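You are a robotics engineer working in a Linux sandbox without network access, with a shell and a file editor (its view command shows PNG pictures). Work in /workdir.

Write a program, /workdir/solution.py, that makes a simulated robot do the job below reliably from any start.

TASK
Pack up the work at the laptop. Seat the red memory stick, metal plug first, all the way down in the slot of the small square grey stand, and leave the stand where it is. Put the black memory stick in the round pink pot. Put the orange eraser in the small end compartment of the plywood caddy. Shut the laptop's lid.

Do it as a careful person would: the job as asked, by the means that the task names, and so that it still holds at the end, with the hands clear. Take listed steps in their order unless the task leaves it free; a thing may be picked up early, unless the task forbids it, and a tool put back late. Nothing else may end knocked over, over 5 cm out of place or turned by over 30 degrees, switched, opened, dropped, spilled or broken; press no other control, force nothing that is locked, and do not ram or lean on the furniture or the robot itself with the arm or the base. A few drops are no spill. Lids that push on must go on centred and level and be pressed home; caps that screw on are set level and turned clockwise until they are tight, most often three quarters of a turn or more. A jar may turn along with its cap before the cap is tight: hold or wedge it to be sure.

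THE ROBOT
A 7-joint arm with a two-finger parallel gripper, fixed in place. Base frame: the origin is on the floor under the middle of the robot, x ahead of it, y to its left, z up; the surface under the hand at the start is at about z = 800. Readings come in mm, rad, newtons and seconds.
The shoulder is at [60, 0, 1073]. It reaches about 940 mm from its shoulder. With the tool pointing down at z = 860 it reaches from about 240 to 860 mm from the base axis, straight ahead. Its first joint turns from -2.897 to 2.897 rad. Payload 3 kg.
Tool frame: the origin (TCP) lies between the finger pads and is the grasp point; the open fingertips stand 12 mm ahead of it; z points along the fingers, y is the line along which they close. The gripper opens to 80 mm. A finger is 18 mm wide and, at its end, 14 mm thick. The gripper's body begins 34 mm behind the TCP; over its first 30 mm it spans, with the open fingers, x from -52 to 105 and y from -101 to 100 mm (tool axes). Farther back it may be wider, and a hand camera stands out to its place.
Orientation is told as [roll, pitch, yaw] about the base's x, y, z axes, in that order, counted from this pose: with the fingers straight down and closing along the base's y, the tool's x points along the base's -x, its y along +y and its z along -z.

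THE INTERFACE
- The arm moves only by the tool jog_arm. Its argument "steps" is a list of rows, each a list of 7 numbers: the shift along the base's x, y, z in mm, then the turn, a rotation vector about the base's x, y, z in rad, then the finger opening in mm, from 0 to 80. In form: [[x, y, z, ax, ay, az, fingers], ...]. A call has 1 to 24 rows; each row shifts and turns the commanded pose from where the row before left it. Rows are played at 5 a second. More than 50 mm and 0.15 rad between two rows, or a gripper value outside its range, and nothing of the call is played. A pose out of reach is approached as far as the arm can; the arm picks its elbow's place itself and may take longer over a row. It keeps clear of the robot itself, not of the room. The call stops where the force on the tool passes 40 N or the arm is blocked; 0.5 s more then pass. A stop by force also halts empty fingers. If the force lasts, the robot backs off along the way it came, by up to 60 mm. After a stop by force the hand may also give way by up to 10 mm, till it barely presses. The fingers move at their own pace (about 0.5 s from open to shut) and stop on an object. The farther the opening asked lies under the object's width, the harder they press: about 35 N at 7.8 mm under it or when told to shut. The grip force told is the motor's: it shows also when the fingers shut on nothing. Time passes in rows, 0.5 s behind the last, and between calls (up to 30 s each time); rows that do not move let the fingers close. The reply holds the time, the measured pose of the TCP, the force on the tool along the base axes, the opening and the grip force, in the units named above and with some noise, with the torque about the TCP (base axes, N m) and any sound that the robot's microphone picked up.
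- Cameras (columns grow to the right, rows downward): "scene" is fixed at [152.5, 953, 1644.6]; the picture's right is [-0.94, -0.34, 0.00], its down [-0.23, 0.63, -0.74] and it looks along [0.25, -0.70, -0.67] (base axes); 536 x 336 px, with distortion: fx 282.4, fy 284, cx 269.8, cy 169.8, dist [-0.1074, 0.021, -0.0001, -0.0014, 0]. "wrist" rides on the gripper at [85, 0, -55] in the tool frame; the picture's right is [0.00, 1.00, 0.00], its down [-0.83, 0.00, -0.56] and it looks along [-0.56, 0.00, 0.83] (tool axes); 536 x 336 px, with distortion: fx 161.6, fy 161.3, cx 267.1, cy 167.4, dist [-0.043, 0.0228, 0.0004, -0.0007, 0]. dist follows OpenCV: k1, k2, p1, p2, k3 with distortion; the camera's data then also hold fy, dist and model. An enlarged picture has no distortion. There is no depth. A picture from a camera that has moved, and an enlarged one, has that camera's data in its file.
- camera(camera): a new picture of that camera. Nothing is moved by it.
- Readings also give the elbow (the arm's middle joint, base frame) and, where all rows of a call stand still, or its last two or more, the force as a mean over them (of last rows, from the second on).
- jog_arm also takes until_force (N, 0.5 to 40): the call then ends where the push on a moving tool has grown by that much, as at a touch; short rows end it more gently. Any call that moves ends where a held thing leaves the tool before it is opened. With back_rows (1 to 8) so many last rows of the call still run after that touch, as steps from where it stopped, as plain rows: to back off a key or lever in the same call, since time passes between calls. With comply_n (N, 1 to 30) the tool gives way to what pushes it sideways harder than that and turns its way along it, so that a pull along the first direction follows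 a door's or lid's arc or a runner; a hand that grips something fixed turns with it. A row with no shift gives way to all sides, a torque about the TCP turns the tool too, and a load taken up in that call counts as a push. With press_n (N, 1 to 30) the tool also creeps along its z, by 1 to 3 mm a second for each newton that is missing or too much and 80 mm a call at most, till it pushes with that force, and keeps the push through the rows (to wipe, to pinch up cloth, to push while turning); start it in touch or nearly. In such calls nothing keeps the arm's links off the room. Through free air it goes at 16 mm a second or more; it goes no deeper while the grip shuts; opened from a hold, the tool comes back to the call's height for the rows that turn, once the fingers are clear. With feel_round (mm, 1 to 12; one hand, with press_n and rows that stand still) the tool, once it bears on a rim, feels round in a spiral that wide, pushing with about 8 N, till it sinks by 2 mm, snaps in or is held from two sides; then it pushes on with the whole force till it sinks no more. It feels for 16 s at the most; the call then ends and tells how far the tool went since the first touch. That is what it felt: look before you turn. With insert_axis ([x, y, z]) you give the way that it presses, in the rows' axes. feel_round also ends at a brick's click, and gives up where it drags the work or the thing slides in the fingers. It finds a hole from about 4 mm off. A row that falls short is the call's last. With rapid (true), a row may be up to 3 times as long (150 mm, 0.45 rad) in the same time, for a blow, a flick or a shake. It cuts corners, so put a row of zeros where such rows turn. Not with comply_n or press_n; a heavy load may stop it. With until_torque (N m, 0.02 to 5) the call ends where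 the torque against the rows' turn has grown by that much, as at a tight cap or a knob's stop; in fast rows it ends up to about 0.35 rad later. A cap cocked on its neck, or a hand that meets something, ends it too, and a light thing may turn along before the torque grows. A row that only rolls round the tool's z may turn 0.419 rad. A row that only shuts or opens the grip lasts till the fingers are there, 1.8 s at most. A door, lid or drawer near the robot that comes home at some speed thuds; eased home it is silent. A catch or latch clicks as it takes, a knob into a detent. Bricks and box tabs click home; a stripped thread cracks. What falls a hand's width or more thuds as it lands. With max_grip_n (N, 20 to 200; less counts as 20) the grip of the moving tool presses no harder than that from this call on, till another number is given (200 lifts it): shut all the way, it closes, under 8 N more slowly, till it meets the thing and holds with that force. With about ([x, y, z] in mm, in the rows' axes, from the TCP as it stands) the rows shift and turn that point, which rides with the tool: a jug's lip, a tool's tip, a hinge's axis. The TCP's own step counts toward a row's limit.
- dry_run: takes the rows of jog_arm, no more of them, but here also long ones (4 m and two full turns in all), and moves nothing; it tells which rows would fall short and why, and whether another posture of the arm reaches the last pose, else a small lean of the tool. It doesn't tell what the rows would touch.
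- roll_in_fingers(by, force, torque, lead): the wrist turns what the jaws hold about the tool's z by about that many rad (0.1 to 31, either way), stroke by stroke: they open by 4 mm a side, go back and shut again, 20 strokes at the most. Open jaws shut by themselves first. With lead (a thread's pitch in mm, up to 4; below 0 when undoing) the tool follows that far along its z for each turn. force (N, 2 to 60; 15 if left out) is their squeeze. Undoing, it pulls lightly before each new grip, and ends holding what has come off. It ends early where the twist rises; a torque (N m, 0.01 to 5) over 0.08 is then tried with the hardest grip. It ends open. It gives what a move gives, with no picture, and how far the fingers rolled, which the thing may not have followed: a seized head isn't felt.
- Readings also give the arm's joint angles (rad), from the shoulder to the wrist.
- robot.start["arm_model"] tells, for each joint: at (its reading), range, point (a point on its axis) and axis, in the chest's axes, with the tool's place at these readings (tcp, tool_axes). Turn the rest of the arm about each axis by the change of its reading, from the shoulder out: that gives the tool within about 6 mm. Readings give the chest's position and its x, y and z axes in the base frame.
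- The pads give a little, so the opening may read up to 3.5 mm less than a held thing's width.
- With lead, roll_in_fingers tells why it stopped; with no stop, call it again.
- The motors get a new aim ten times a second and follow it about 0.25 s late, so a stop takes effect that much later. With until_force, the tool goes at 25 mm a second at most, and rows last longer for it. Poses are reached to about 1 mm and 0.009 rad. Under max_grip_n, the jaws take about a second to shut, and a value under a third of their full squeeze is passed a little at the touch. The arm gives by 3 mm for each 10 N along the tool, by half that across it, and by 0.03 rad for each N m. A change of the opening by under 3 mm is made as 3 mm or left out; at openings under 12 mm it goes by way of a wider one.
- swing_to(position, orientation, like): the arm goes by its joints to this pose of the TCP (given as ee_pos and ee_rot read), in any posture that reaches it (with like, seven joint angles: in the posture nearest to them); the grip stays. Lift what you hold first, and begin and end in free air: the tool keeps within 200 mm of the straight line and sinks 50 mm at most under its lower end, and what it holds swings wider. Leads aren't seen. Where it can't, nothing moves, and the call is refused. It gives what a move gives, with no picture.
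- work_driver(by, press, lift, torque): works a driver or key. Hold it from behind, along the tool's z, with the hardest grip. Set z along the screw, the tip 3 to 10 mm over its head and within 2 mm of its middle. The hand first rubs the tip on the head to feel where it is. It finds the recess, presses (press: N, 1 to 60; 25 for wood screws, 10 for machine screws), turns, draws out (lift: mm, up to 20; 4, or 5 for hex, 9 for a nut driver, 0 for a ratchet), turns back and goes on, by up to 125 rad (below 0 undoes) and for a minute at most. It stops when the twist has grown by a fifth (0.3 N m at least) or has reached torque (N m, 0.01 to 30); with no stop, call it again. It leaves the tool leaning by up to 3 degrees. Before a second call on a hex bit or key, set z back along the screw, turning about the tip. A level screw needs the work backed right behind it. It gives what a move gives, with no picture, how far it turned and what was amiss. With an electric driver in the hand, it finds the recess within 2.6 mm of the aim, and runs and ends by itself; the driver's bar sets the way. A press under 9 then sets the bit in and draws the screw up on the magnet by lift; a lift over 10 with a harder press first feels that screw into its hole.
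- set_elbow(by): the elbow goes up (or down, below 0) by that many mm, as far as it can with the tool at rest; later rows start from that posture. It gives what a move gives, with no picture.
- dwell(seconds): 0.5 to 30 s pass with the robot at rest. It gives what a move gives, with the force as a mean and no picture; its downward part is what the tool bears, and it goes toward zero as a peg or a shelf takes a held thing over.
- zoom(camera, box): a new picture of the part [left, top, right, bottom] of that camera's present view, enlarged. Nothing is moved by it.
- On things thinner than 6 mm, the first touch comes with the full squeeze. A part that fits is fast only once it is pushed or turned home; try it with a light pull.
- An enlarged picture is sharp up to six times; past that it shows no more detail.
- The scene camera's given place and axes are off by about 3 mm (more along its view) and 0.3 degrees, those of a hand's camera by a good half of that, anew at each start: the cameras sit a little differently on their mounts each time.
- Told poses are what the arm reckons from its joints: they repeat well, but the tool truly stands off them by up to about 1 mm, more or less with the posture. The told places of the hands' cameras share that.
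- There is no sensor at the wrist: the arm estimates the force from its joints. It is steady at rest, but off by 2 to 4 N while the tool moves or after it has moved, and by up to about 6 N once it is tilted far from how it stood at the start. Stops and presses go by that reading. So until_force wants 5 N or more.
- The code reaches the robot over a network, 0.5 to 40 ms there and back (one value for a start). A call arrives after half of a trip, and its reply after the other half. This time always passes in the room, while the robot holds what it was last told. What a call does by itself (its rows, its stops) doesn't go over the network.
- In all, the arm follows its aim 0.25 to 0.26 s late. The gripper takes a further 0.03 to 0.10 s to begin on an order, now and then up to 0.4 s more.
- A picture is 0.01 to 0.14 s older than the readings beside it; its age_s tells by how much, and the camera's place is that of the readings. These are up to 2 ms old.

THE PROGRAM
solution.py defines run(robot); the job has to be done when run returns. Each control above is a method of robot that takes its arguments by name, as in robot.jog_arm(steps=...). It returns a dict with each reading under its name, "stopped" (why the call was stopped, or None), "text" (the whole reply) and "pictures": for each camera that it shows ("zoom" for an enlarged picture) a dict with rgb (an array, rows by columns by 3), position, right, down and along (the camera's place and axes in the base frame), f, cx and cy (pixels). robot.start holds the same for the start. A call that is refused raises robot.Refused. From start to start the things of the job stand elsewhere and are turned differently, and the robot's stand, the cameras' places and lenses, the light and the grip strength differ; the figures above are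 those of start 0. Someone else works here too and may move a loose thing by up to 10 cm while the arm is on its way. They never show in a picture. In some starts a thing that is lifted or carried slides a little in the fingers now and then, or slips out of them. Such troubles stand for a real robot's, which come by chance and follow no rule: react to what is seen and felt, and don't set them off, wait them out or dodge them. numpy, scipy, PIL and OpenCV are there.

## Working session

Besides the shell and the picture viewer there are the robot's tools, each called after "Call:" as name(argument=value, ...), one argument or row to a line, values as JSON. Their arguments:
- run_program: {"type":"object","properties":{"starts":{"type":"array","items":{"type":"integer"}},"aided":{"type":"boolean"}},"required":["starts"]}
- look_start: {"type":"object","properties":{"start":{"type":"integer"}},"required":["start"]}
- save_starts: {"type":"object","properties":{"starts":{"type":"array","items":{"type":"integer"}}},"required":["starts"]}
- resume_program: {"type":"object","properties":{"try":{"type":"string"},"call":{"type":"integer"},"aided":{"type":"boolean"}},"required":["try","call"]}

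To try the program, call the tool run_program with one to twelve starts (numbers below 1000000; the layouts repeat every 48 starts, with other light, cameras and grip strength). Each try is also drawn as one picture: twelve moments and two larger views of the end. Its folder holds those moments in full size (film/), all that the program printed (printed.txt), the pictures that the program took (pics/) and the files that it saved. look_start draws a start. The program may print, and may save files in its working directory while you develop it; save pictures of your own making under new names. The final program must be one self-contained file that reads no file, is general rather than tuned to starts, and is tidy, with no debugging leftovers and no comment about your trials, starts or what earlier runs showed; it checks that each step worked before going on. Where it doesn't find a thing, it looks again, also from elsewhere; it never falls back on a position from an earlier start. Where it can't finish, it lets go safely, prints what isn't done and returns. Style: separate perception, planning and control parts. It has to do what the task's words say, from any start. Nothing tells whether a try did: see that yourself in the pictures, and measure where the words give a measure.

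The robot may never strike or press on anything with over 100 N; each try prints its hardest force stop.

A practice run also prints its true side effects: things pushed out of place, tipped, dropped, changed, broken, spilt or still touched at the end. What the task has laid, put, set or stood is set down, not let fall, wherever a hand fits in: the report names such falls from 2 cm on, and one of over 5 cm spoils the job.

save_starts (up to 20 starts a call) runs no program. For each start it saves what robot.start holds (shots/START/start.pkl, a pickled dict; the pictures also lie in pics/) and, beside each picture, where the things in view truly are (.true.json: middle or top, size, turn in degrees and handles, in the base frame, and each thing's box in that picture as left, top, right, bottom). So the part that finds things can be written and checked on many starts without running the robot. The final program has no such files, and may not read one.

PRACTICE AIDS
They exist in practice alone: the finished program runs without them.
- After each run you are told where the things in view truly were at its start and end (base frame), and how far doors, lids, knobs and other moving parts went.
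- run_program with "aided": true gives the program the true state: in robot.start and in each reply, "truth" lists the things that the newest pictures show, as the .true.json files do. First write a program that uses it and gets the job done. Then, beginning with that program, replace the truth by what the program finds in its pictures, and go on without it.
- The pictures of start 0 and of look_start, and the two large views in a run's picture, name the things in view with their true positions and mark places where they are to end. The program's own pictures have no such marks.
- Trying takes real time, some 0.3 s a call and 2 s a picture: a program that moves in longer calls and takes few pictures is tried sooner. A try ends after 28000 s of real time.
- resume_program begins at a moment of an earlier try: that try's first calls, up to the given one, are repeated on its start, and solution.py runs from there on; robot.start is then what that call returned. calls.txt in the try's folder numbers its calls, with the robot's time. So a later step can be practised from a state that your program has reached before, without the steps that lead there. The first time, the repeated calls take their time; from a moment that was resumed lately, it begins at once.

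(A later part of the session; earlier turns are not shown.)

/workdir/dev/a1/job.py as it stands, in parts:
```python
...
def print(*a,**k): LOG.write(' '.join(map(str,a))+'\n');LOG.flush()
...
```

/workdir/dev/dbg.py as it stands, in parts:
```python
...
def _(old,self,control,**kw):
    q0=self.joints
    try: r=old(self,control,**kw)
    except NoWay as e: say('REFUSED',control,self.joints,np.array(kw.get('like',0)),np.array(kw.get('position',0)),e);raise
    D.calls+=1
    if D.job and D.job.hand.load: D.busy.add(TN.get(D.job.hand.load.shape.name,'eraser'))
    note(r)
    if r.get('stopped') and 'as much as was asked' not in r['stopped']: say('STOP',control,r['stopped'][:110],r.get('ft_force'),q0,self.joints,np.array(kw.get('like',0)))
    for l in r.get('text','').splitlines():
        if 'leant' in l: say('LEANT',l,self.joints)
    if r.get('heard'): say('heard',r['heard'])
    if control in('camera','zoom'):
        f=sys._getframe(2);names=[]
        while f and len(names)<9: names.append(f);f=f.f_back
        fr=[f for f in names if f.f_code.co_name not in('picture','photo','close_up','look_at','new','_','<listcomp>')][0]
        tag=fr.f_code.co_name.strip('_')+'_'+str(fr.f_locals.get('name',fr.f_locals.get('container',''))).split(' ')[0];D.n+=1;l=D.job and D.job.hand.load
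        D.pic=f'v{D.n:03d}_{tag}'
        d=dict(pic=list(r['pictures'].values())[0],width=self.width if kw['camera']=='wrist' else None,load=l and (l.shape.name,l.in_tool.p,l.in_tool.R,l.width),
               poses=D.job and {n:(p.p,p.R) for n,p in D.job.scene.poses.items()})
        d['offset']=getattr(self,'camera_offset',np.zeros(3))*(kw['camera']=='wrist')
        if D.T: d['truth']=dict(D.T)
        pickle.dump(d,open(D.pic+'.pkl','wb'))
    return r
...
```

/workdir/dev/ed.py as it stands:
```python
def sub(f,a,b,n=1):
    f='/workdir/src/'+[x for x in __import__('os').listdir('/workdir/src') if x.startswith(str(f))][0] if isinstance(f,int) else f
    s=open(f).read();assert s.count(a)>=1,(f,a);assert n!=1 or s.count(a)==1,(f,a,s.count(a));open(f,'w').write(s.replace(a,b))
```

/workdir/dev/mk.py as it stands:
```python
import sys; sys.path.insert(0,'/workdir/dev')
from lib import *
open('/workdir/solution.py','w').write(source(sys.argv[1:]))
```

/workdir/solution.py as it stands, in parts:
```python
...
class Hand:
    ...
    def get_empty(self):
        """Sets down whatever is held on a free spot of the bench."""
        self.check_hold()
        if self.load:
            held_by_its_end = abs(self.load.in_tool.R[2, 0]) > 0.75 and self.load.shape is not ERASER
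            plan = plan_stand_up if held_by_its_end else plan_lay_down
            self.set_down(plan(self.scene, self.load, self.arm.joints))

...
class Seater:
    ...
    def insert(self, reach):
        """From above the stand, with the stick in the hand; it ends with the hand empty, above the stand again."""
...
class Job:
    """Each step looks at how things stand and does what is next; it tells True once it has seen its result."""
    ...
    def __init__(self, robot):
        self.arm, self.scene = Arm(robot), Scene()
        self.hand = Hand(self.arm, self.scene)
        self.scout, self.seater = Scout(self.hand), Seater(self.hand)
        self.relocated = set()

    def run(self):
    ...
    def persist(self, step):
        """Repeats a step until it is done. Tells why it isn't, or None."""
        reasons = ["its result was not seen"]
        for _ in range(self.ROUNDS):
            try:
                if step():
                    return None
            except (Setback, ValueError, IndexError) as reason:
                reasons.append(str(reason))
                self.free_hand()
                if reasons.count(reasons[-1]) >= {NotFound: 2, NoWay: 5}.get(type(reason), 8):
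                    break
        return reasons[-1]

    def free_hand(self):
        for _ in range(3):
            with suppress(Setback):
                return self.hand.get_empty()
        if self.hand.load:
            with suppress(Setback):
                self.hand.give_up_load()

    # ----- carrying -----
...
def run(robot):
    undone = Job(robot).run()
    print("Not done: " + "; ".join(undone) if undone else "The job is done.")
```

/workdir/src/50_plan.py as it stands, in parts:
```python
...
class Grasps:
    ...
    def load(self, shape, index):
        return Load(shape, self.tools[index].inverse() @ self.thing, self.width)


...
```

View /workdir/runs/048_start145/film.png

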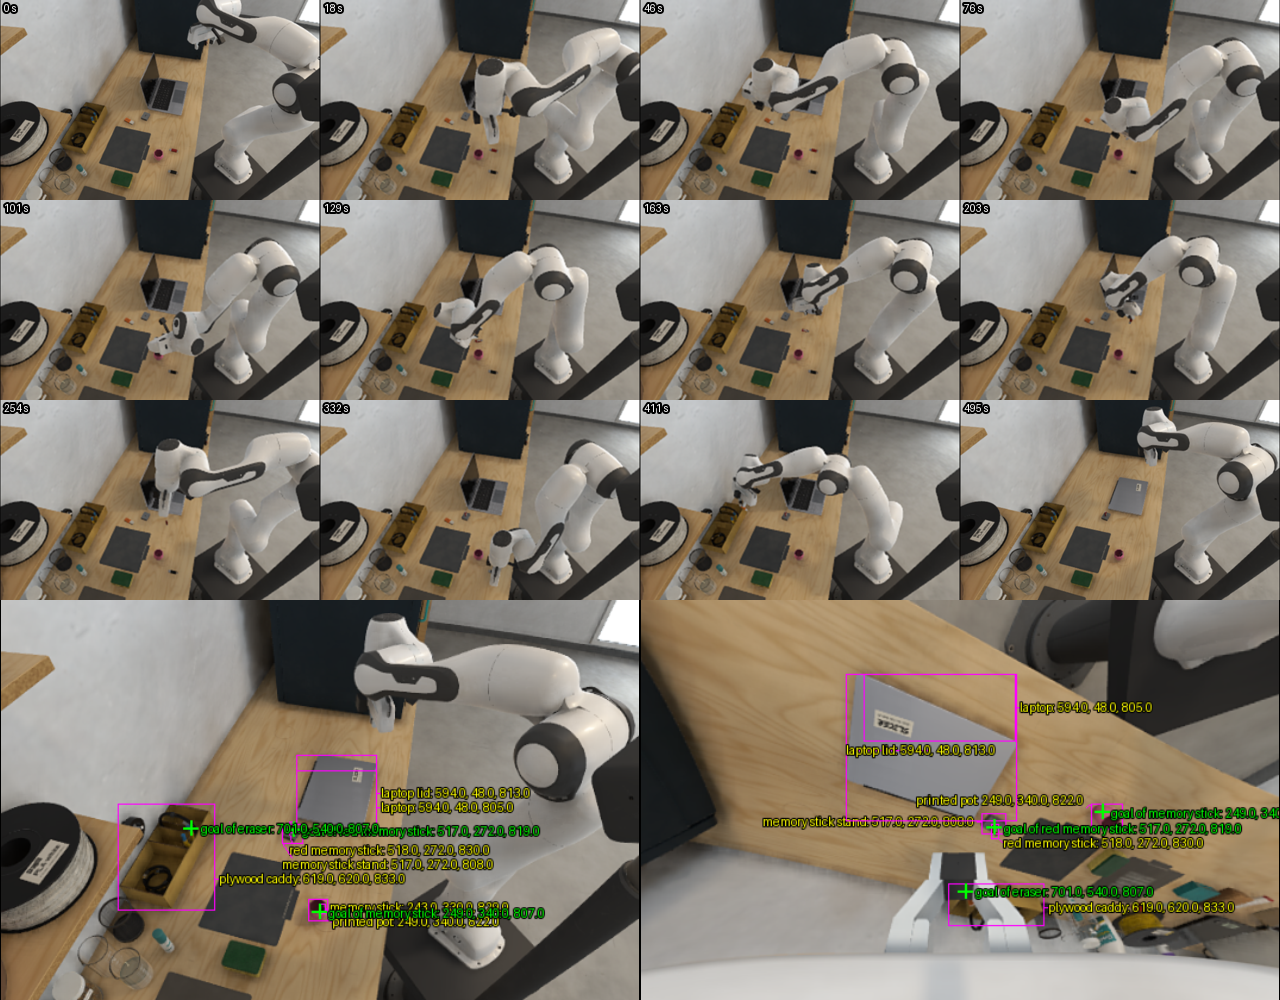

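Call:
run_program(
  starts=[148,149,150,151,152,153,154,156,157,158,159,160],
  aided=false,
)

```text
start 148: the program ran to its end; ended at 259 s after 176 calls; force stops 0; side effects: none; picture: runs/049_start148/film.png
truly, at the start (base frame, mm): red memory stick middle [308.0, 181.0, 804.0], turned -45.0 degrees; memory stick stand middle [480.0, 134.0, 808.0], turned -167.0 degrees; memory stick middle [209.0, 252.0, 804.0], turned -45.0 degrees; printed pot middle [153.0, 445.0, 822.0], turned -38.0 degrees; eraser middle [721.0, 361.0, 806.0], turned -27.0 degrees; plywood caddy middle [688.0, 547.0, 833.0], turned -45.0 degrees; laptop lid middle [755.0, 67.0, 919.0], turned to 100.0 degrees (shut 0.0, open 125.0)
truly, at the end (base frame, mm): red memory stick middle [479.0, 134.0, 830.0], turned 13.0 degrees; memory stick stand middle [479.0, 134.0, 808.0], turned -167.0 degrees; printed pot middle [148.0, 442.0, 822.0], turned -39.0 degrees; eraser middle [759.0, 457.0, 824.0], turned -64.0 degrees; plywood caddy middle [688.0, 547.0, 833.0], turned -45.0 degrees; laptop lid middle [665.0, -23.0, 813.0], turned to -0.0 degrees (shut 0.0, open 125.0); laptop middle [665.0, -23.0, 805.0], turned -45.0 degrees
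truly, parts that move: laptop lid turns from 0 (shut) to 125 (open) degrees: 100 at the start, -0 to 100 on the way, -0 at the end; pliers handle turns from 0 (shut) to 28 (open) degrees: 0 at the start, 0 to 0 on the way, 0 at the end
The job is done.

start 149: the program ran to its end; ended at 265 s after 176 calls; force stops 0; side effects: none; picture: runs/049_start149/film.png
truly, at the start (base frame, mm): red memory stick middle [308.0, 181.0, 804.0], turned -45.0 degrees; memory stick stand middle [328.0, 316.0, 808.0], turned -137.0 degrees; memory stick middle [209.0, 252.0, 804.0], turned -45.0 degrees; printed pot middle [151.0, 492.0, 822.0], turned -121.0 degrees; eraser middle [547.0, 176.0, 806.0], turned 82.0 degrees; plywood caddy middle [688.0, 547.0, 833.0], turned -45.0 degrees; laptop lid middle [755.0, 67.0, 919.0], turned to 100.0 degrees (shut 0.0, open 125.0); clean print sheet middle [455.0, 391.0, 801.0], turned -45.0 degrees; sponge middle [304.0, 488.0, 816.0]
truly, at the end (base frame, mm): red memory stick middle [330.0, 316.0, 830.0], turned -137.0 degrees; memory stick stand middle [329.0, 316.0, 808.0], turned -136.0 degrees; printed pot middle [149.0, 494.0, 822.0], turned -123.0 degrees; eraser middle [762.0, 460.0, 824.0], turned 119.0 degrees; plywood caddy middle [688.0, 547.0, 833.0], turned -45.0 degrees; laptop lid middle [665.0, -23.0, 813.0], turned to -0.0 degrees (shut 0.0, open 125.0); laptop middle [665.0, -23.0, 805.0], turned -45.0 degrees
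truly, parts that move: laptop lid turns from 0 (shut) to 125 (open) degrees: 100 at the start, -0 to 100 on the way, -0 at the end; pliers handle turns from 0 (shut) to 28 (open) degrees: 0 at the start, 0 to 0 on the way, 0 at the end; spray cleaner trigger turns from 0 (shut) to 20 (open) degrees: -0 at the start, -0 to -0 on the way, -0 at the end
The job is done.

start 150: the program ran to its end; ended at 267 s after 173 calls; force stops 0; side effects: none; picture: runs/049_start150/film.png
truly, at the start (base frame, mm): red memory stick middle [273.0, 216.0, 804.0], turned -45.0 degrees; memory stick stand middle [589.0, 346.0, 808.0], turned -81.0 degrees; memory stick middle [174.0, 287.0, 804.0], turned -45.0 degrees; printed pot middle [59.0, 588.0, 822.0], turned -85.0 degrees; eraser middle [479.0, 278.0, 806.0], turned -141.0 degrees; plywood caddy middle [680.0, 477.0, 833.0], turned 138.0 degrees; laptop lid middle [720.0, 102.0, 919.0], turned to 100.0 degrees (shut 0.0, open 125.0); laptop middle [630.0, 13.0, 805.0], turned -45.0 degrees
truly, at the end (base frame, mm): memory stick stand middle [588.0, 344.0, 808.0], turned -81.0 degrees; printed pot middle [55.0, 589.0, 822.0], turned -82.0 degrees; eraser middle [590.0, 546.0, 810.0], turned 178.0 degrees; plywood caddy middle [680.0, 477.0, 833.0], turned 138.0 degrees; laptop lid middle [630.0, 13.0, 813.0], turned to -0.0 degrees (shut 0.0, open 125.0); laptop middle [630.0, 13.0, 805.0], turned -45.0 degrees
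truly, parts that move: laptop lid turns from 0 (shut) to 125 (open) degrees: 100 at the start, -0 to 100 on the way, -0 at the end; pliers handle turns from 0 (shut) to 28 (open) degrees: 0 at the start, 0 to 0 on the way, 0 at the end; spray cleaner trigger turns from 0 (shut) to 20 (open) degrees: -0 at the start, -0 to -0 on the way, -0 at the end
The job is done.

start 151: the program ran to its end; ended at 300 s after 197 calls; force stops 0; side effects: eraser was let fall 3 cm into its place; picture: runs/049_start151/film.png
truly, at the start (base frame, mm): red memory stick middle [238.0, 322.0, 804.0], turned -45.0 degrees; memory stick stand middle [259.0, 202.0, 808.0], turned 163.0 degrees; memory stick middle [139.0, 393.0, 804.0], turned -45.0 degrees; printed pot middle [35.0, 629.0, 822.0], turned 161.0 degrees; eraser middle [613.0, 462.0, 806.0], turned -75.0 degrees; plywood caddy middle [618.0, 688.0, 833.0], turned -45.0 degrees; laptop lid middle [684.0, 209.0, 919.0], turned to 100.0 degrees (shut 0.0, open 125.0); laptop middle [595.0, 119.0, 805.0], turned -45.0 degrees
truly, at the end (base frame, mm): red memory stick middle [258.0, 204.0, 830.0], turned -16.0 degrees; memory stick stand middle [258.0, 204.0, 808.0], turned 164.0 degrees; memory stick middle [26.0, 636.0, 827.0], turned -129.0 degrees; printed pot middle [32.0, 630.0, 822.0], turned 161.0 degrees; eraser middle [705.0, 613.0, 810.0], turned -87.0 degrees; plywood caddy middle [618.0, 688.0, 833.0], turned -45.0 degrees; laptop lid middle [595.0, 119.0, 813.0], turned to -0.0 degrees (shut 0.0, open 125.0); laptop middle [595.0, 119.0, 805.0], turned -45.0 degrees
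truly, parts that move: laptop lid turns from 0 (shut) to 125 (open) degrees: 100 at the start, -0 to 100 on the way, -0 at the end; pliers handle turns from 0 (shut) to 28 (open) degrees: 0 at the start, 0 to 0 on the way, 0 at the end; spray cleaner trigger turns from 0 (shut) to 20 (open) degrees: -0 at the start, -0 to -0 on the way, -0 at the end
The job is done.

start 152: the program ran to its end; ended at 256 s after 176 calls; force stops 0; side effects: none; picture: runs/049_start152/film.png
truly, at the start (base frame, mm): red memory stick middle [238.0, 322.0, 804.0], turned -45.0 degrees; memory stick stand middle [291.0, 247.0, 808.0], turned 134.0 degrees; memory stick middle [139.0, 393.0, 804.0], turned -45.0 degrees; printed pot middle [75.0, 618.0, 822.0], turned 14.0 degrees; eraser middle [614.0, 491.0, 806.0], turned -5.0 degrees; plywood caddy middle [618.0, 688.0, 833.0], turned -45.0 degrees; laptop lid middle [684.0, 209.0, 919.0], turned to 100.0 degrees (shut 0.0, open 125.0)
truly, at the end (base frame, mm): red memory stick middle [292.0, 248.0, 830.0], turned -46.0 degrees; memory stick stand middle [292.0, 248.0, 808.0], turned 134.0 degrees; memory stick middle [86.0, 615.0, 829.0], turned -88.0 degrees; printed pot middle [77.0, 617.0, 822.0], turned 14.0 degrees; eraser middle [714.0, 634.0, 810.0], turned -109.0 degrees; plywood caddy middle [618.0, 688.0, 833.0], turned -45.0 degrees; laptop lid middle [595.0, 119.0, 813.0], turned to -0.0 degrees (shut 0.0, open 125.0); laptop middle [595.0, 119.0, 805.0], turned -45.0 degrees
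truly, parts that move: laptop lid turns from 0 (shut) to 125 (open) degrees: 100 at the start, -0 to 100 on the way, -0 at the end; pliers handle turns from 0 (shut) to 28 (open) degrees: 0 at the start, 0 to 0 on the way, 0 at the end; spray cleaner trigger turns from 0 (shut) to 20 (open) degrees: -0 at the start, -0 to -0 on the way, -0 at the end
The job is done.

start 153: the program ran to its end; ended at 448 s after 295 calls; force stops 0; side effects: none; picture: runs/049_start153/film.png
truly, at the start (base frame, mm): red memory stick middle [344.0, 146.0, 804.0], turned -45.0 degrees; memory stick stand middle [452.0, 161.0, 808.0], turned -66.0 degrees; memory stick middle [245.0, 216.0, 804.0], turned -45.0 degrees; printed pot middle [49.0, 408.0, 822.0], turned 96.0 degrees; eraser middle [504.0, 70.0, 806.0], turned 148.0 degrees; plywood caddy middle [724.0, 512.0, 833.0], turned -45.0 degrees; laptop lid middle [790.0, 32.0, 919.0], turned to 100.0 degrees (shut 0.0, open 125.0)
truly, at the end (base frame, mm): red memory stick middle [455.0, 166.0, 830.0], turned 114.0 degrees; memory stick stand middle [454.0, 166.0, 808.0], turned -66.0 degrees; memory stick middle [55.0, 409.0, 829.0], turned 4.0 degrees; printed pot middle [49.0, 408.0, 822.0], turned 96.0 degrees; eraser middle [803.0, 430.0, 810.0], turned -85.0 degrees; plywood caddy middle [724.0, 512.0, 833.0], turned -45.0 degrees; laptop lid middle [701.0, -58.0, 813.0], turned to -0.0 degrees (shut 0.0, open 125.0); laptop middle [701.0, -58.0, 805.0], turned -45.0 degrees
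truly, parts that move: laptop lid turns from 0 (shut) to 125 (open) degrees: 100 at the start, -0 to 100 on the way, -0 at the end; pliers handle turns from 0 (shut) to 28 (open) degrees: 0 at the start, 0 to 0 on the way, 0 at the end; spray cleaner trigger turns from 0 (shut) to 20 (open) degrees: -0 at the start, -0 to -0 on the way, -0 at the end
The job is done.

start 154: the program ran to its end; ended at 244 s after 158 calls; force stops 0; side effects: none; picture: runs/049_start154/film.png
truly, at the start (base frame, mm): red memory stick middle [379.0, 181.0, 804.0], turned -45.0 degrees; memory stick stand middle [423.0, 13.0, 808.0], turned -80.0 degrees; memory stick middle [280.0, 252.0, 804.0], turned -45.0 degrees; printed pot middle [228.0, 334.0, 822.0], turned -138.0 degrees; eraser middle [689.0, 315.0, 806.0], turned -153.0 degrees; plywood caddy middle [730.0, 494.0, 833.0], turned -43.0 degrees; laptop lid middle [826.0, 67.0, 919.0], turned to 100.0 degrees (shut 0.0, open 125.0)
truly, at the end (base frame, mm): red memory stick middle [423.0, 14.0, 830.0], turned -80.0 degrees; memory stick stand middle [423.0, 14.0, 808.0], turned -80.0 degrees; memory stick middle [224.0, 336.0, 822.0], turned -117.0 degrees; printed pot middle [226.0, 335.0, 822.0], turned -134.0 degrees; eraser middle [806.0, 408.0, 824.0], turned -64.0 degrees; plywood caddy middle [730.0, 494.0, 833.0], turned -43.0 degrees; laptop lid middle [736.0, -23.0, 813.0], turned to -0.0 degrees (shut 0.0, open 125.0); laptop middle [736.0, -23.0, 805.0], turned -45.0 degrees
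truly, parts that move: laptop lid turns from 0 (shut) to 125 (open) degrees: 100 at the start, -0 to 100 on the way, -0 at the end; pliers handle turns from 0 (shut) to 28 (open) degrees: 0 at the start, 0 to 0 on the way, 0 at the end
The job is done.

start 156: the program ran to its end; ended at 252 s after 165 calls; force stops 0; side effects: none; picture: runs/049_start156/film.png
truly, at the start (base frame, mm): red memory stick middle [238.0, 393.0, 804.0], turned -45.0 degrees; memory stick stand middle [315.0, 186.0, 808.0], turned 59.0 degrees; memory stick middle [139.0, 464.0, 804.0], turned -45.0 degrees; printed pot middle [255.0, 508.0, 822.0], turned 44.0 degrees; eraser middle [524.0, 501.0, 806.0], turned 88.0 degrees; plywood caddy middle [601.0, 690.0, 833.0], turned 146.0 degrees; laptop lid middle [684.0, 279.0, 919.0], turned to 100.0 degrees (shut 0.0, open 125.0); laptop middle [595.0, 189.0, 805.0], turned -45.0 degrees
truly, at the end (base frame, mm): red memory stick middle [317.0, 187.0, 830.0], turned -122.0 degrees; memory stick stand middle [316.0, 186.0, 808.0], turned 58.0 degrees; printed pot middle [252.0, 508.0, 822.0], turned 44.0 degrees; eraser middle [509.0, 756.0, 810.0], turned -174.0 degrees; plywood caddy middle [601.0, 690.0, 833.0], turned 146.0 degrees; laptop lid middle [595.0, 189.0, 813.0], turned to -0.0 degrees (shut 0.0, open 125.0); laptop middle [595.0, 189.0, 805.0], turned -45.0 degrees
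truly, parts that move: laptop lid turns from 0 (shut) to 125 (open) degrees: 100 at the start, -0 to 100 on the way, -0 at the end; pliers handle turns from 0 (shut) to 28 (open) degrees: 0 at the start, 0 to 0 on the way, 0 at the end
The job is done.

start 157: the program ran to its end; ended at 269 s after 179 calls; force stops 0; side effects: none; picture: runs/049_start157/film.png
truly, at the start (base frame, mm): red memory stick middle [346.0, 210.0, 804.0], turned -90.0 degrees; memory stick stand middle [397.0, 117.0, 808.0], turned -149.0 degrees; memory stick middle [326.0, 330.0, 804.0], turned -90.0 degrees; printed pot middle [289.0, 392.0, 822.0], turned -177.0 degrees; eraser middle [777.0, -6.0, 806.0], turned -73.0 degrees; plywood caddy middle [873.0, 200.0, 833.0], turned -90.0 degrees; laptop lid middle [581.0, -186.0, 919.0], turned to 100.0 degrees (shut 0.0, open 125.0)
truly, at the end (base frame, mm): red memory stick middle [398.0, 116.0, 830.0], turned -150.0 degrees; memory stick stand middle [397.0, 116.0, 808.0], turned -150.0 degrees; printed pot middle [288.0, 390.0, 822.0], turned -178.0 degrees; eraser middle [853.0, 98.0, 835.0], turned 65.0 degrees; plywood caddy middle [873.0, 200.0, 833.0], turned -90.0 degrees; laptop lid middle [454.0, -186.0, 813.0], turned to -0.0 degrees (shut 0.0, open 125.0); laptop middle [454.0, -186.0, 805.0], turned -90.0 degrees
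truly, parts that move: laptop lid turns from 0 (shut) to 125 (open) degrees: 100 at the start, -0 to 100 on the way, -0 at the end; pliers handle turns from 0 (shut) to 28 (open) degrees: 0 at the start, 0 to 0 on the way, 0 at the end
The job is done.

start 158: the program ran to its end; ended at 300 s after 208 calls; force stops 0; side effects: none; picture: runs/049_start158/film.png
truly, at the start (base frame, mm): red memory stick middle [346.0, 210.0, 804.0], turned -90.0 degrees; memory stick stand middle [391.0, 315.0, 808.0], turned 94.0 degrees; memory stick middle [326.0, 330.0, 804.0], turned -90.0 degrees; printed pot middle [298.0, 622.0, 822.0], turned -62.0 degrees; eraser middle [741.0, 36.0, 806.0], turned 178.0 degrees; plywood caddy middle [874.0, 200.0, 833.0], turned -90.0 degrees; laptop lid middle [581.0, -187.0, 919.0], turned to 100.0 degrees (shut 0.0, open 125.0)
truly, at the end (base frame, mm): red memory stick middle [392.0, 317.0, 830.0], turned -85.0 degrees; memory stick stand middle [392.0, 317.0, 808.0], turned 95.0 degrees; eraser middle [845.0, 82.0, 835.0], turned 12.0 degrees; plywood caddy middle [874.0, 200.0, 833.0], turned -90.0 degrees; laptop lid middle [454.0, -187.0, 813.0], turned to -0.0 degrees (shut 0.0, open 125.0); laptop middle [454.0, -187.0, 805.0], turned -90.0 degrees
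truly, parts that move: laptop lid turns from 0 (shut) to 125 (open) degrees: 100 at the start, -0 to 100 on the way, -0 at the end; pliers handle turns from 0 (shut) to 28 (open) degrees: 0 at the start, 0 to 0 on the way, 0 at the end
The job is done.

start 159: the program ran to its end; ended at 353 s after 234 calls; force stops 0; side effects: none; picture: runs/049_start159/film.png
truly, at the start (base frame, mm): red memory stick middle [140.0, 396.0, 804.0], turned 0.0 degrees; memory stick stand middle [160.0, 314.0, 808.0], turned 44.0 degrees; memory stick middle [20.0, 376.0, 804.0], turned 0.0 degrees; printed pot middle [122.0, 485.0, 822.0], turned -112.0 degrees; eraser middle [334.0, 495.0, 806.0], turned 25.0 degrees; plywood caddy middle [149.0, 884.0, 833.0], turned -175.0 degrees; laptop lid middle [536.0, 631.0, 919.0], turned to 100.0 degrees (shut 0.0, open 125.0)
truly, at the end (base frame, mm): red memory stick middle [159.0, 314.0, 830.0], turned -137.0 degrees; memory stick stand middle [159.0, 313.0, 808.0], turned 43.0 degrees; memory stick middle [116.0, 492.0, 827.0], turned -127.0 degrees; printed pot middle [119.0, 486.0, 822.0], turned -112.0 degrees; eraser middle [35.0, 875.0, 822.0], turned 16.0 degrees; plywood caddy middle [149.0, 884.0, 833.0], turned -175.0 degrees; laptop lid middle [536.0, 504.0, 813.0], turned to -0.0 degrees (shut 0.0, open 125.0); laptop middle [536.0, 504.0, 805.0], turned 0.0 degrees
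truly, parts that move: laptop lid turns from 0 (shut) to 125 (open) degrees: 100 at the start, -0 to 100 on the way, -0 at the end; pliers handle turns from 0 (shut) to 28 (open) degrees: 0 at the start, 0 to 0 on the way, 0 at the end
The job is done.

start 160: the program ran to its end; ended at 299 s after 197 calls; force stops 0; side effects: none; picture: runs/049_start160/film.png
truly, at the start (base frame, mm): red memory stick middle [396.0, 260.0, 804.0], turned -90.0 degrees; memory stick stand middle [424.0, 92.0, 808.0], turned 32.0 degrees; memory stick middle [376.0, 380.0, 804.0], turned -90.0 degrees; printed pot middle [400.0, 535.0, 822.0], turned 135.0 degrees; eraser middle [717.0, 69.0, 806.0], turned 159.0 degrees; plywood caddy middle [890.0, 183.0, 833.0], turned -87.0 degrees; laptop lid middle [631.0, -136.0, 919.0], turned to 100.0 degrees (shut 0.0, open 125.0); laptop middle [504.0, -136.0, 805.0], turned -90.0 degrees
truly, at the end (base frame, mm): red memory stick middle [430.0, 93.0, 830.0], turned -148.0 degrees; memory stick stand middle [430.0, 93.0, 808.0], turned 32.0 degrees; printed pot middle [399.0, 535.0, 822.0], turned 135.0 degrees; eraser middle [882.0, 69.0, 810.0], turned -85.0 degrees; plywood caddy middle [890.0, 183.0, 833.0], turned -87.0 degrees; laptop lid middle [504.0, -136.0, 813.0], turned to -0.0 degrees (shut 0.0, open 125.0); laptop middle [504.0, -136.0, 805.0], turned -90.0 degrees
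truly, parts that move: laptop lid turns from 0 (shut) to 125 (open) degrees: 100 at the start, -0 to 100 on the way, -0 at the end; pliers handle turns from 0 (shut) to 28 (open) degrees: 0 at the start, 0 to 0 on the way, 0 at the end
The job is done.
```

```bash
cd /workdir && ls runs/049_start150 runs/049_start150/pics | head -80; for s in 148 149 150 151 152 153 154 156 157 158 159 160; do echo "== $s: $(grep -c . runs/049_start$s/calls.txt) calls; $(grep -ci 'left the tool' runs/049_start$s/calls.txt) slips"; done; head -30 runs/049_start150/calls.txt | cut -c1-200
```

```text
runs/049_start150:
calls.txt
film
film.png
pics
printed.txt
solution.py

runs/049_start150/pics:
000_scene.json
000_scene.png
000_wrist.json
000_wrist.png
001_wrist.json
001_wrist.png
002_scene.json
002_scene.png
003_wrist.json
003_wrist.png
006_wrist.json
006_wrist.png
009_wrist.json
009_wrist.png
012_wrist.json
012_wrist.png
014_wrist.json
014_wrist.png
017_wrist.json
017_wrist.png
019_wrist.json
019_wrist.png
022_wrist.json
022_wrist.png
025_wrist.json
025_wrist.png
029_wrist.json
029_wrist.png
034_zoom.json
034_zoom.png
040_zoom.json
040_zoom.png
044_zoom.json
044_zoom.png
047_zoom.json
047_zoom.png
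050_zoom.json
050_zoom.png
053_zoom.json
053_zoom.png
055_zoom.json
055_zoom.png
060_zoom.json
060_zoom.png
076_zoom.json
076_zoom.png
079_zoom.json
079_zoom.png
097_zoom.json
097_zoom.png
100_zoom.json
100_zoom.png
105_zoom.json
105_zoom.png
111_zoom.json
111_zoom.png
115_zoom.json
115_zoom.png
129_zoom.json
129_zoom.png
132_zoom.json
132_zoom.png
135_zoom.json
135_zoom.png
141_zoom.json
141_zoom.png
150_zoom.json
150_zoom.png
158_zoom.json
158_zoom.png
163_zoom.json
== 148: 176 calls; 0 slips
== 149: 176 calls; 0 slips
== 150: 173 calls; 0 slips
== 151: 197 calls; 0 slips
== 152: 176 calls; 0 slips
== 153: 295 calls; 0 slips
== 154: 158 calls; 0 slips
== 156: 165 calls; 0 slips
== 157: 179 calls; 0 slips
== 158: 208 calls; 0 slips
== 159: 234 calls; 0 slips
== 160: 197 calls; 0 slips
1 0.1 s camera
2 0.1 s camera
3 0.2 s camera
4 2.1 s swing_to
5 3.7 s swing_to
6 3.7 s camera
7 5.3 s jog_arm
8 5.3 s camera
9 6.9 s swing_to
10 8.4 s swing_to
11 8.4 s camera
12 10.0 s jog_arm
13 10.0 s camera
14 12.0 s swing_to
15 12.0 s camera
16 13.6 s jog_arm
17 13.6 s camera
18 15.1 s swing_to
19 16.6 s swing_to
20 16.6 s camera
21 18.2 s jog_arm
22 18.2 s camera
23 25.6 s swing_to
24 28.1 s swing_to
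25 28.1 s camera
26 30.8 s swing_to
27 32.4 s swing_to
28 33.9 s swing_to
29 34.0 s zoom
30 36.9 s swing_to
```

View /workdir/runs/049_start150/film.png

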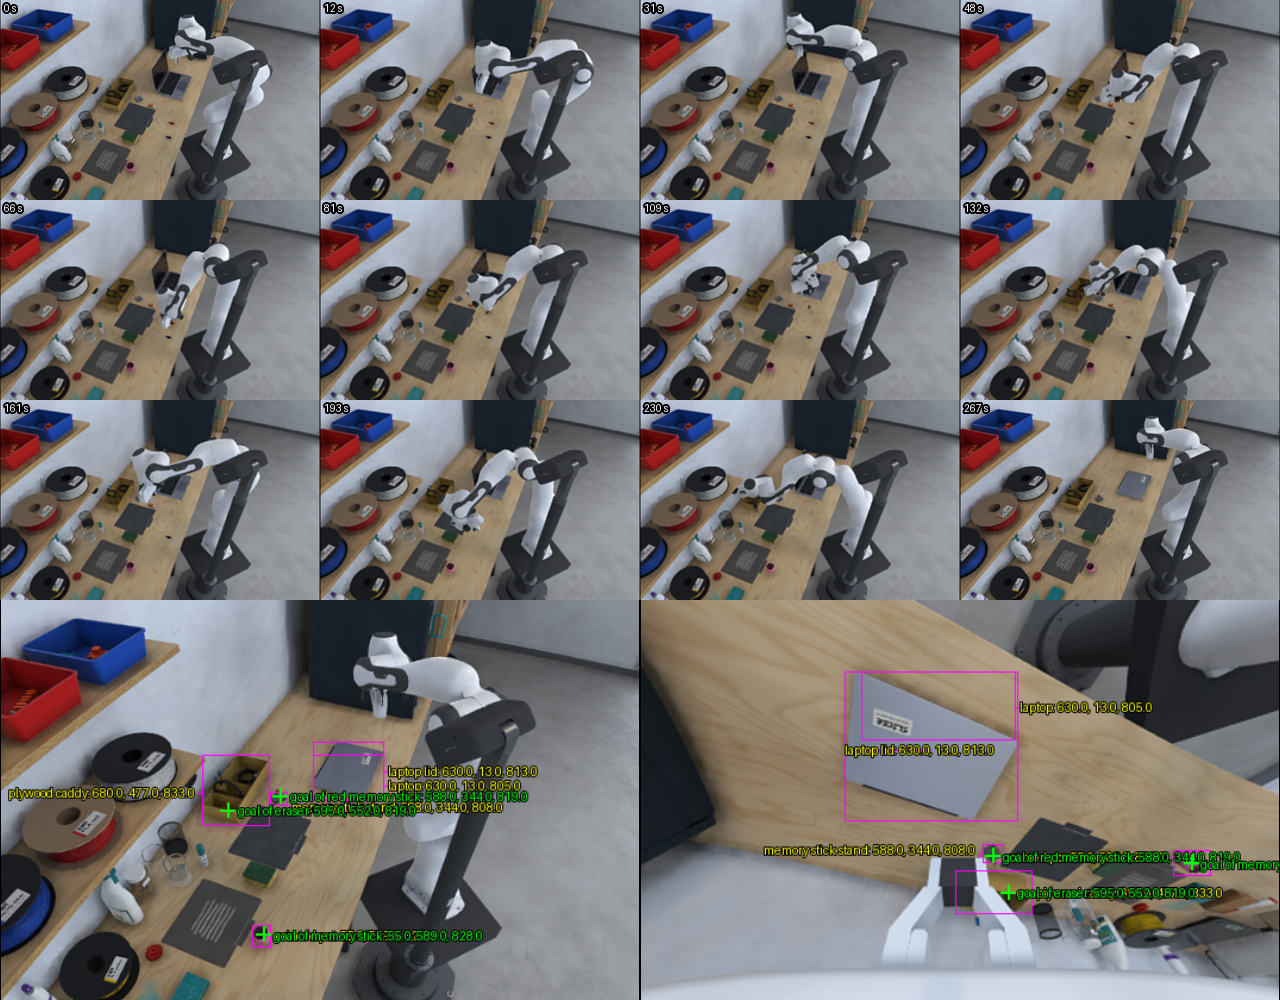

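```bash
cd /workdir && cat runs/049_start150/pics/163_zoom.json; echo; cat > dev/sheet.py <<'EOF'
"""Contact sheet of the last close-ups of stand, pot and caddy, and the last picture of all, for each try."""
import sys, json, glob, os
import numpy as np, cv2
def last_of(folder, point):
    best = None
    for j in sorted(glob.glob(folder + '/pics/*_zoom.json')):
        d = json.load(open(j)); im = cv2.imread(j[:-4] + 'png'); h, w = im.shape[:2]
        r = np.array(point) - d['position']; z = r @ d['along']
        if z <= 0: continue
        u = d['cx'] + d['f'] * (r @ d['right']) / z; v = d['cy'] + d['f'] * (r @ d['down']) / z
        if abs(u - w/2) < 0.27*w and abs(v - h/2) < 0.3*h and d['f']/z > 1.2:
            best = (im, u, v, d['f']/z, os.path.basename(j)[:3])
    return best
def tile(b, rad, label, S=210):
    if b is None: out = np.zeros((S, S, 3), np.uint8); n = '--'
    else:
        im, u, v, k, n = b; s = S / (2*rad*k)
        out = cv2.warpAffine(im, np.array([[s, 0, S/2 - s*u], [0, s, S/2 - s*v]]), (S, S), flags=cv2.INTER_CUBIC)
        out = (255 * (out/255.) ** 0.7).astype(np.uint8)
    cv2.putText(out, f'{label} #{n}', (3, 14), 0, 0.5, (0, 255, 255), 1, cv2.LINE_AA)
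    return out
run, ends = sys.argv[1], json.loads(sys.argv[2])
cells = []
for s, (stand, pot, eraser) in ends.items():
    f = f'runs/{run}_start{s}'
    cells.append(np.hstack([tile(last_of(f, stand + [826]), 38, s), tile(last_of(f, pot + [840]), 42, s), tile(last_of(f, eraser + [845]), 65, s)]))
while len(cells) % 2: cells.append(np.zeros_like(cells[0]))
cv2.imwrite(f'dev/sheet_{run}.png', np.vstack([np.hstack(cells[i:i+2]) for i in range(0, len(cells), 2)]))
EOF
python3 dev/sheet.py 049 '{"148":[[479,134],[148,442],[759,457]],"149":[[329,316],[149,494],[762,460]],"150":[[588,344],[55,589],[590,546]],"151":[[258,204],[32,630],[705,613]],"152":[[292,248],[77,617],[714,634]],"153":[[454,166],[49,408],[803,430]],"154":[[423,14],[226,335],[806,408]],"156":[[316,186],[252,508],[509,756]],"157":[[397,116],[288,390],[853,98]],"158":[[392,317],[298,622],[845,82]],"159":[[159,313],[119,486],[35,875]],"160":[[430,93],[399,535],[882,69]]}'
```

```text
{"position": [704.4, 403.9, 1160.0], "right": [0.0003, -1.0, -0.001], "down": [-0.9377, -0.0007, 0.3474], "along": [-0.3474, 0.0008, -0.9377], "f": 255.1, "cx": 342.3, "cy": 257.2, "age_s": 0.043}
```

View /workdir/dev/sheet_049.png

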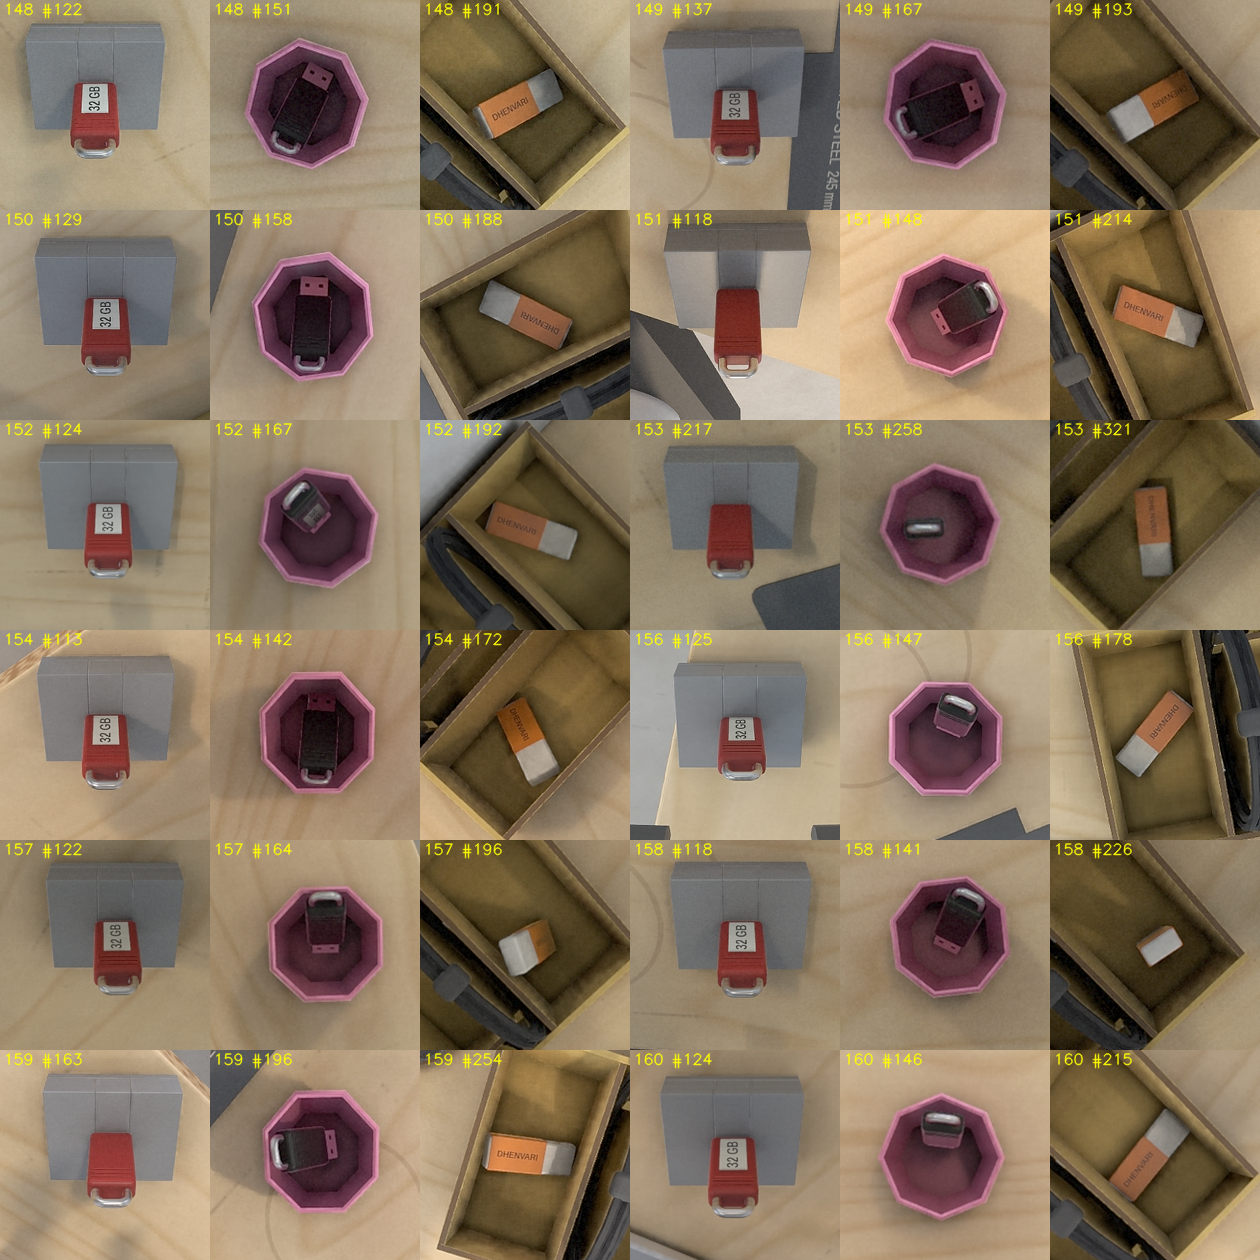

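```bash
cd /workdir && python3 - <<'EOF'
import sys
sys.path.insert(0,'dev')
from ed import *
sub(70, "        self.relocated = set()\n", "        self.relocated, self.setbacks = set(), []\n")
sub(70, """                reasons.append(str(reason))
                self.free_hand()
""", """                reasons.append(str(reason))
                self.setbacks.append(str(reason))
                self.free_hand()
""")
sub(70, """            with suppress(Setback):
                return self.hand.get_empty()
""", """            try:
                return self.hand.get_empty()
            except Setback as reason:
                self.setbacks.append(str(reason))
""")
sub(70, """    undone = Job(robot).run()
""", """    job = Job(robot)
    undone = job.run()
    if job.setbacks:
        print("Setbacks on the way: " + "; ".join(job.setbacks))
""")
EOF
python3 dev/mk.py && awk 'length>120' solution.py | wc -l && diff solution.py runs/049_start150/solution.py; python3 -c "import solution; print('imports')"; ls runs/049_start150/film
python3 - <<'EOF'
import json, glob, cv2, numpy as np
out=[]
for s,pts in {150:[[588,344,826],[55,589,835]],158:[[392,317,826],[298,622,835]]}.items():
    f=f'runs/049_start{s}'
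    d=json.load(open(f+'/pics/000_scene.json'))
    last=sorted(glob.glob(f+'/film/*'))
    print(last[-3:], [cv2.imread(x).shape for x in last[-3:]], d)
EOF
```

```text
0
2399c2399
<         self.relocated, self.setbacks = set(), []
---
>         self.relocated = set()
2423d2422
<                 self.setbacks.append(str(reason))
2431c2430
<             try:
---
>             with suppress(Setback):
2433,2434d2431
<             except Setback as reason:
<                 self.setbacks.append(str(reason))
2541,2544c2538
<     job = Job(robot)
<     undone = job.run()
<     if job.setbacks:
<         print("Setbacks on the way: " + "; ".join(job.setbacks))
---
>     undone = Job(robot).run()
imports
00_0s.png
01_12s.png
02_31s.png
03_48s.png
04_66s.png
05_81s.png
06_109s.png
07_132s.png
08_161s.png
09_193s.png
10_230s.png
11_267s.png
['runs/049_start150/film/09_193s.png', 'runs/049_start150/film/10_230s.png', 'runs/049_start150/film/11_267s.png'] [(400, 640, 3), (400, 640, 3), (400, 640, 3)] {'position': [-550.3, 669.6, 1968.5], 'right': [-0.4028, -0.9153, 0.0], 'down': [-0.6507, 0.2864, -0.7032], 'along': [0.6436, -0.2833, -0.711], 'f': 356.7, 'cx': 269.8, 'cy': 169.8, 'fy': 358.6, 'dist': [-0.1074, 0.021, -0.0001, -0.0014, 0], 'model': 'radial', 'age_s': 0.037}
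['runs/049_start158/film/09_210s.png', 'runs/049_start158/film/10_263s.png', 'runs/049_start158/film/11_300s.png'] [(400, 640, 3), (400, 640, 3), (400, 640, 3)] {'position': [207.2, -502.5, 1782.2], 'right': [0.9305, -0.3664, 0.0], 'down': [-0.3075, -0.7809, -0.5437], 'along': [0.1992, 0.5059, -0.8393], 'f': 356.5, 'cx': 269.8, 'cy': 169.8, 'fy': 358.5, 'dist': [-0.1074, 0.021, -0.0001, -0.0014, 0], 'model': 'radial', 'age_s': 0.121}
```

```bash
cd /workdir && cat > dev/endcrop.py <<'EOF'
"""Crops of the film's first and last frames round given points."""
import sys, json, glob, cv2, numpy as np
run, ends = sys.argv[1], json.loads(sys.argv[2])
rows = []
for s, pts in ends.items():
    f = f'runs/{run}_start{s}'; d = json.load(open(f + '/pics/000_scene.json')); fr = sorted(glob.glob(f + '/film/*'))
    R = np.array([d['right'], d['down'], d['along']]); K = np.array([[d['f'], 0, d['cx']], [0, d['fy'], d['cy']], [0, 0, 1]])
    row = []
    for p in pts:
        c = R @ (np.array(p + [825.]) - d['position'])
        u, v = cv2.projectPoints(c[None], np.zeros(3), np.zeros(3), K, np.array(d['dist'], float))[0][0, 0] * [640/536, 400/336]
        for k, name in ((0, 'start'), (-1, 'end')):
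            t = cv2.warpAffine(cv2.imread(fr[k]), np.array([[6., 0, 120 - 6*u], [0, 6., 120 - 6*v]]), (240, 240), flags=cv2.INTER_CUBIC)
            cv2.putText(t, f'{s} {name}', (3, 14), 0, 0.5, (0, 255, 255), 1, cv2.LINE_AA); row.append(t)
    rows.append(np.hstack(row))
cv2.imwrite(f'dev/end_{run}.png', np.vstack(rows))
EOF
python3 dev/endcrop.py 049 '{"150":[[588,344],[55,589]],"158":[[392,317],[298,622]]}'
```

```text
(no output)
```

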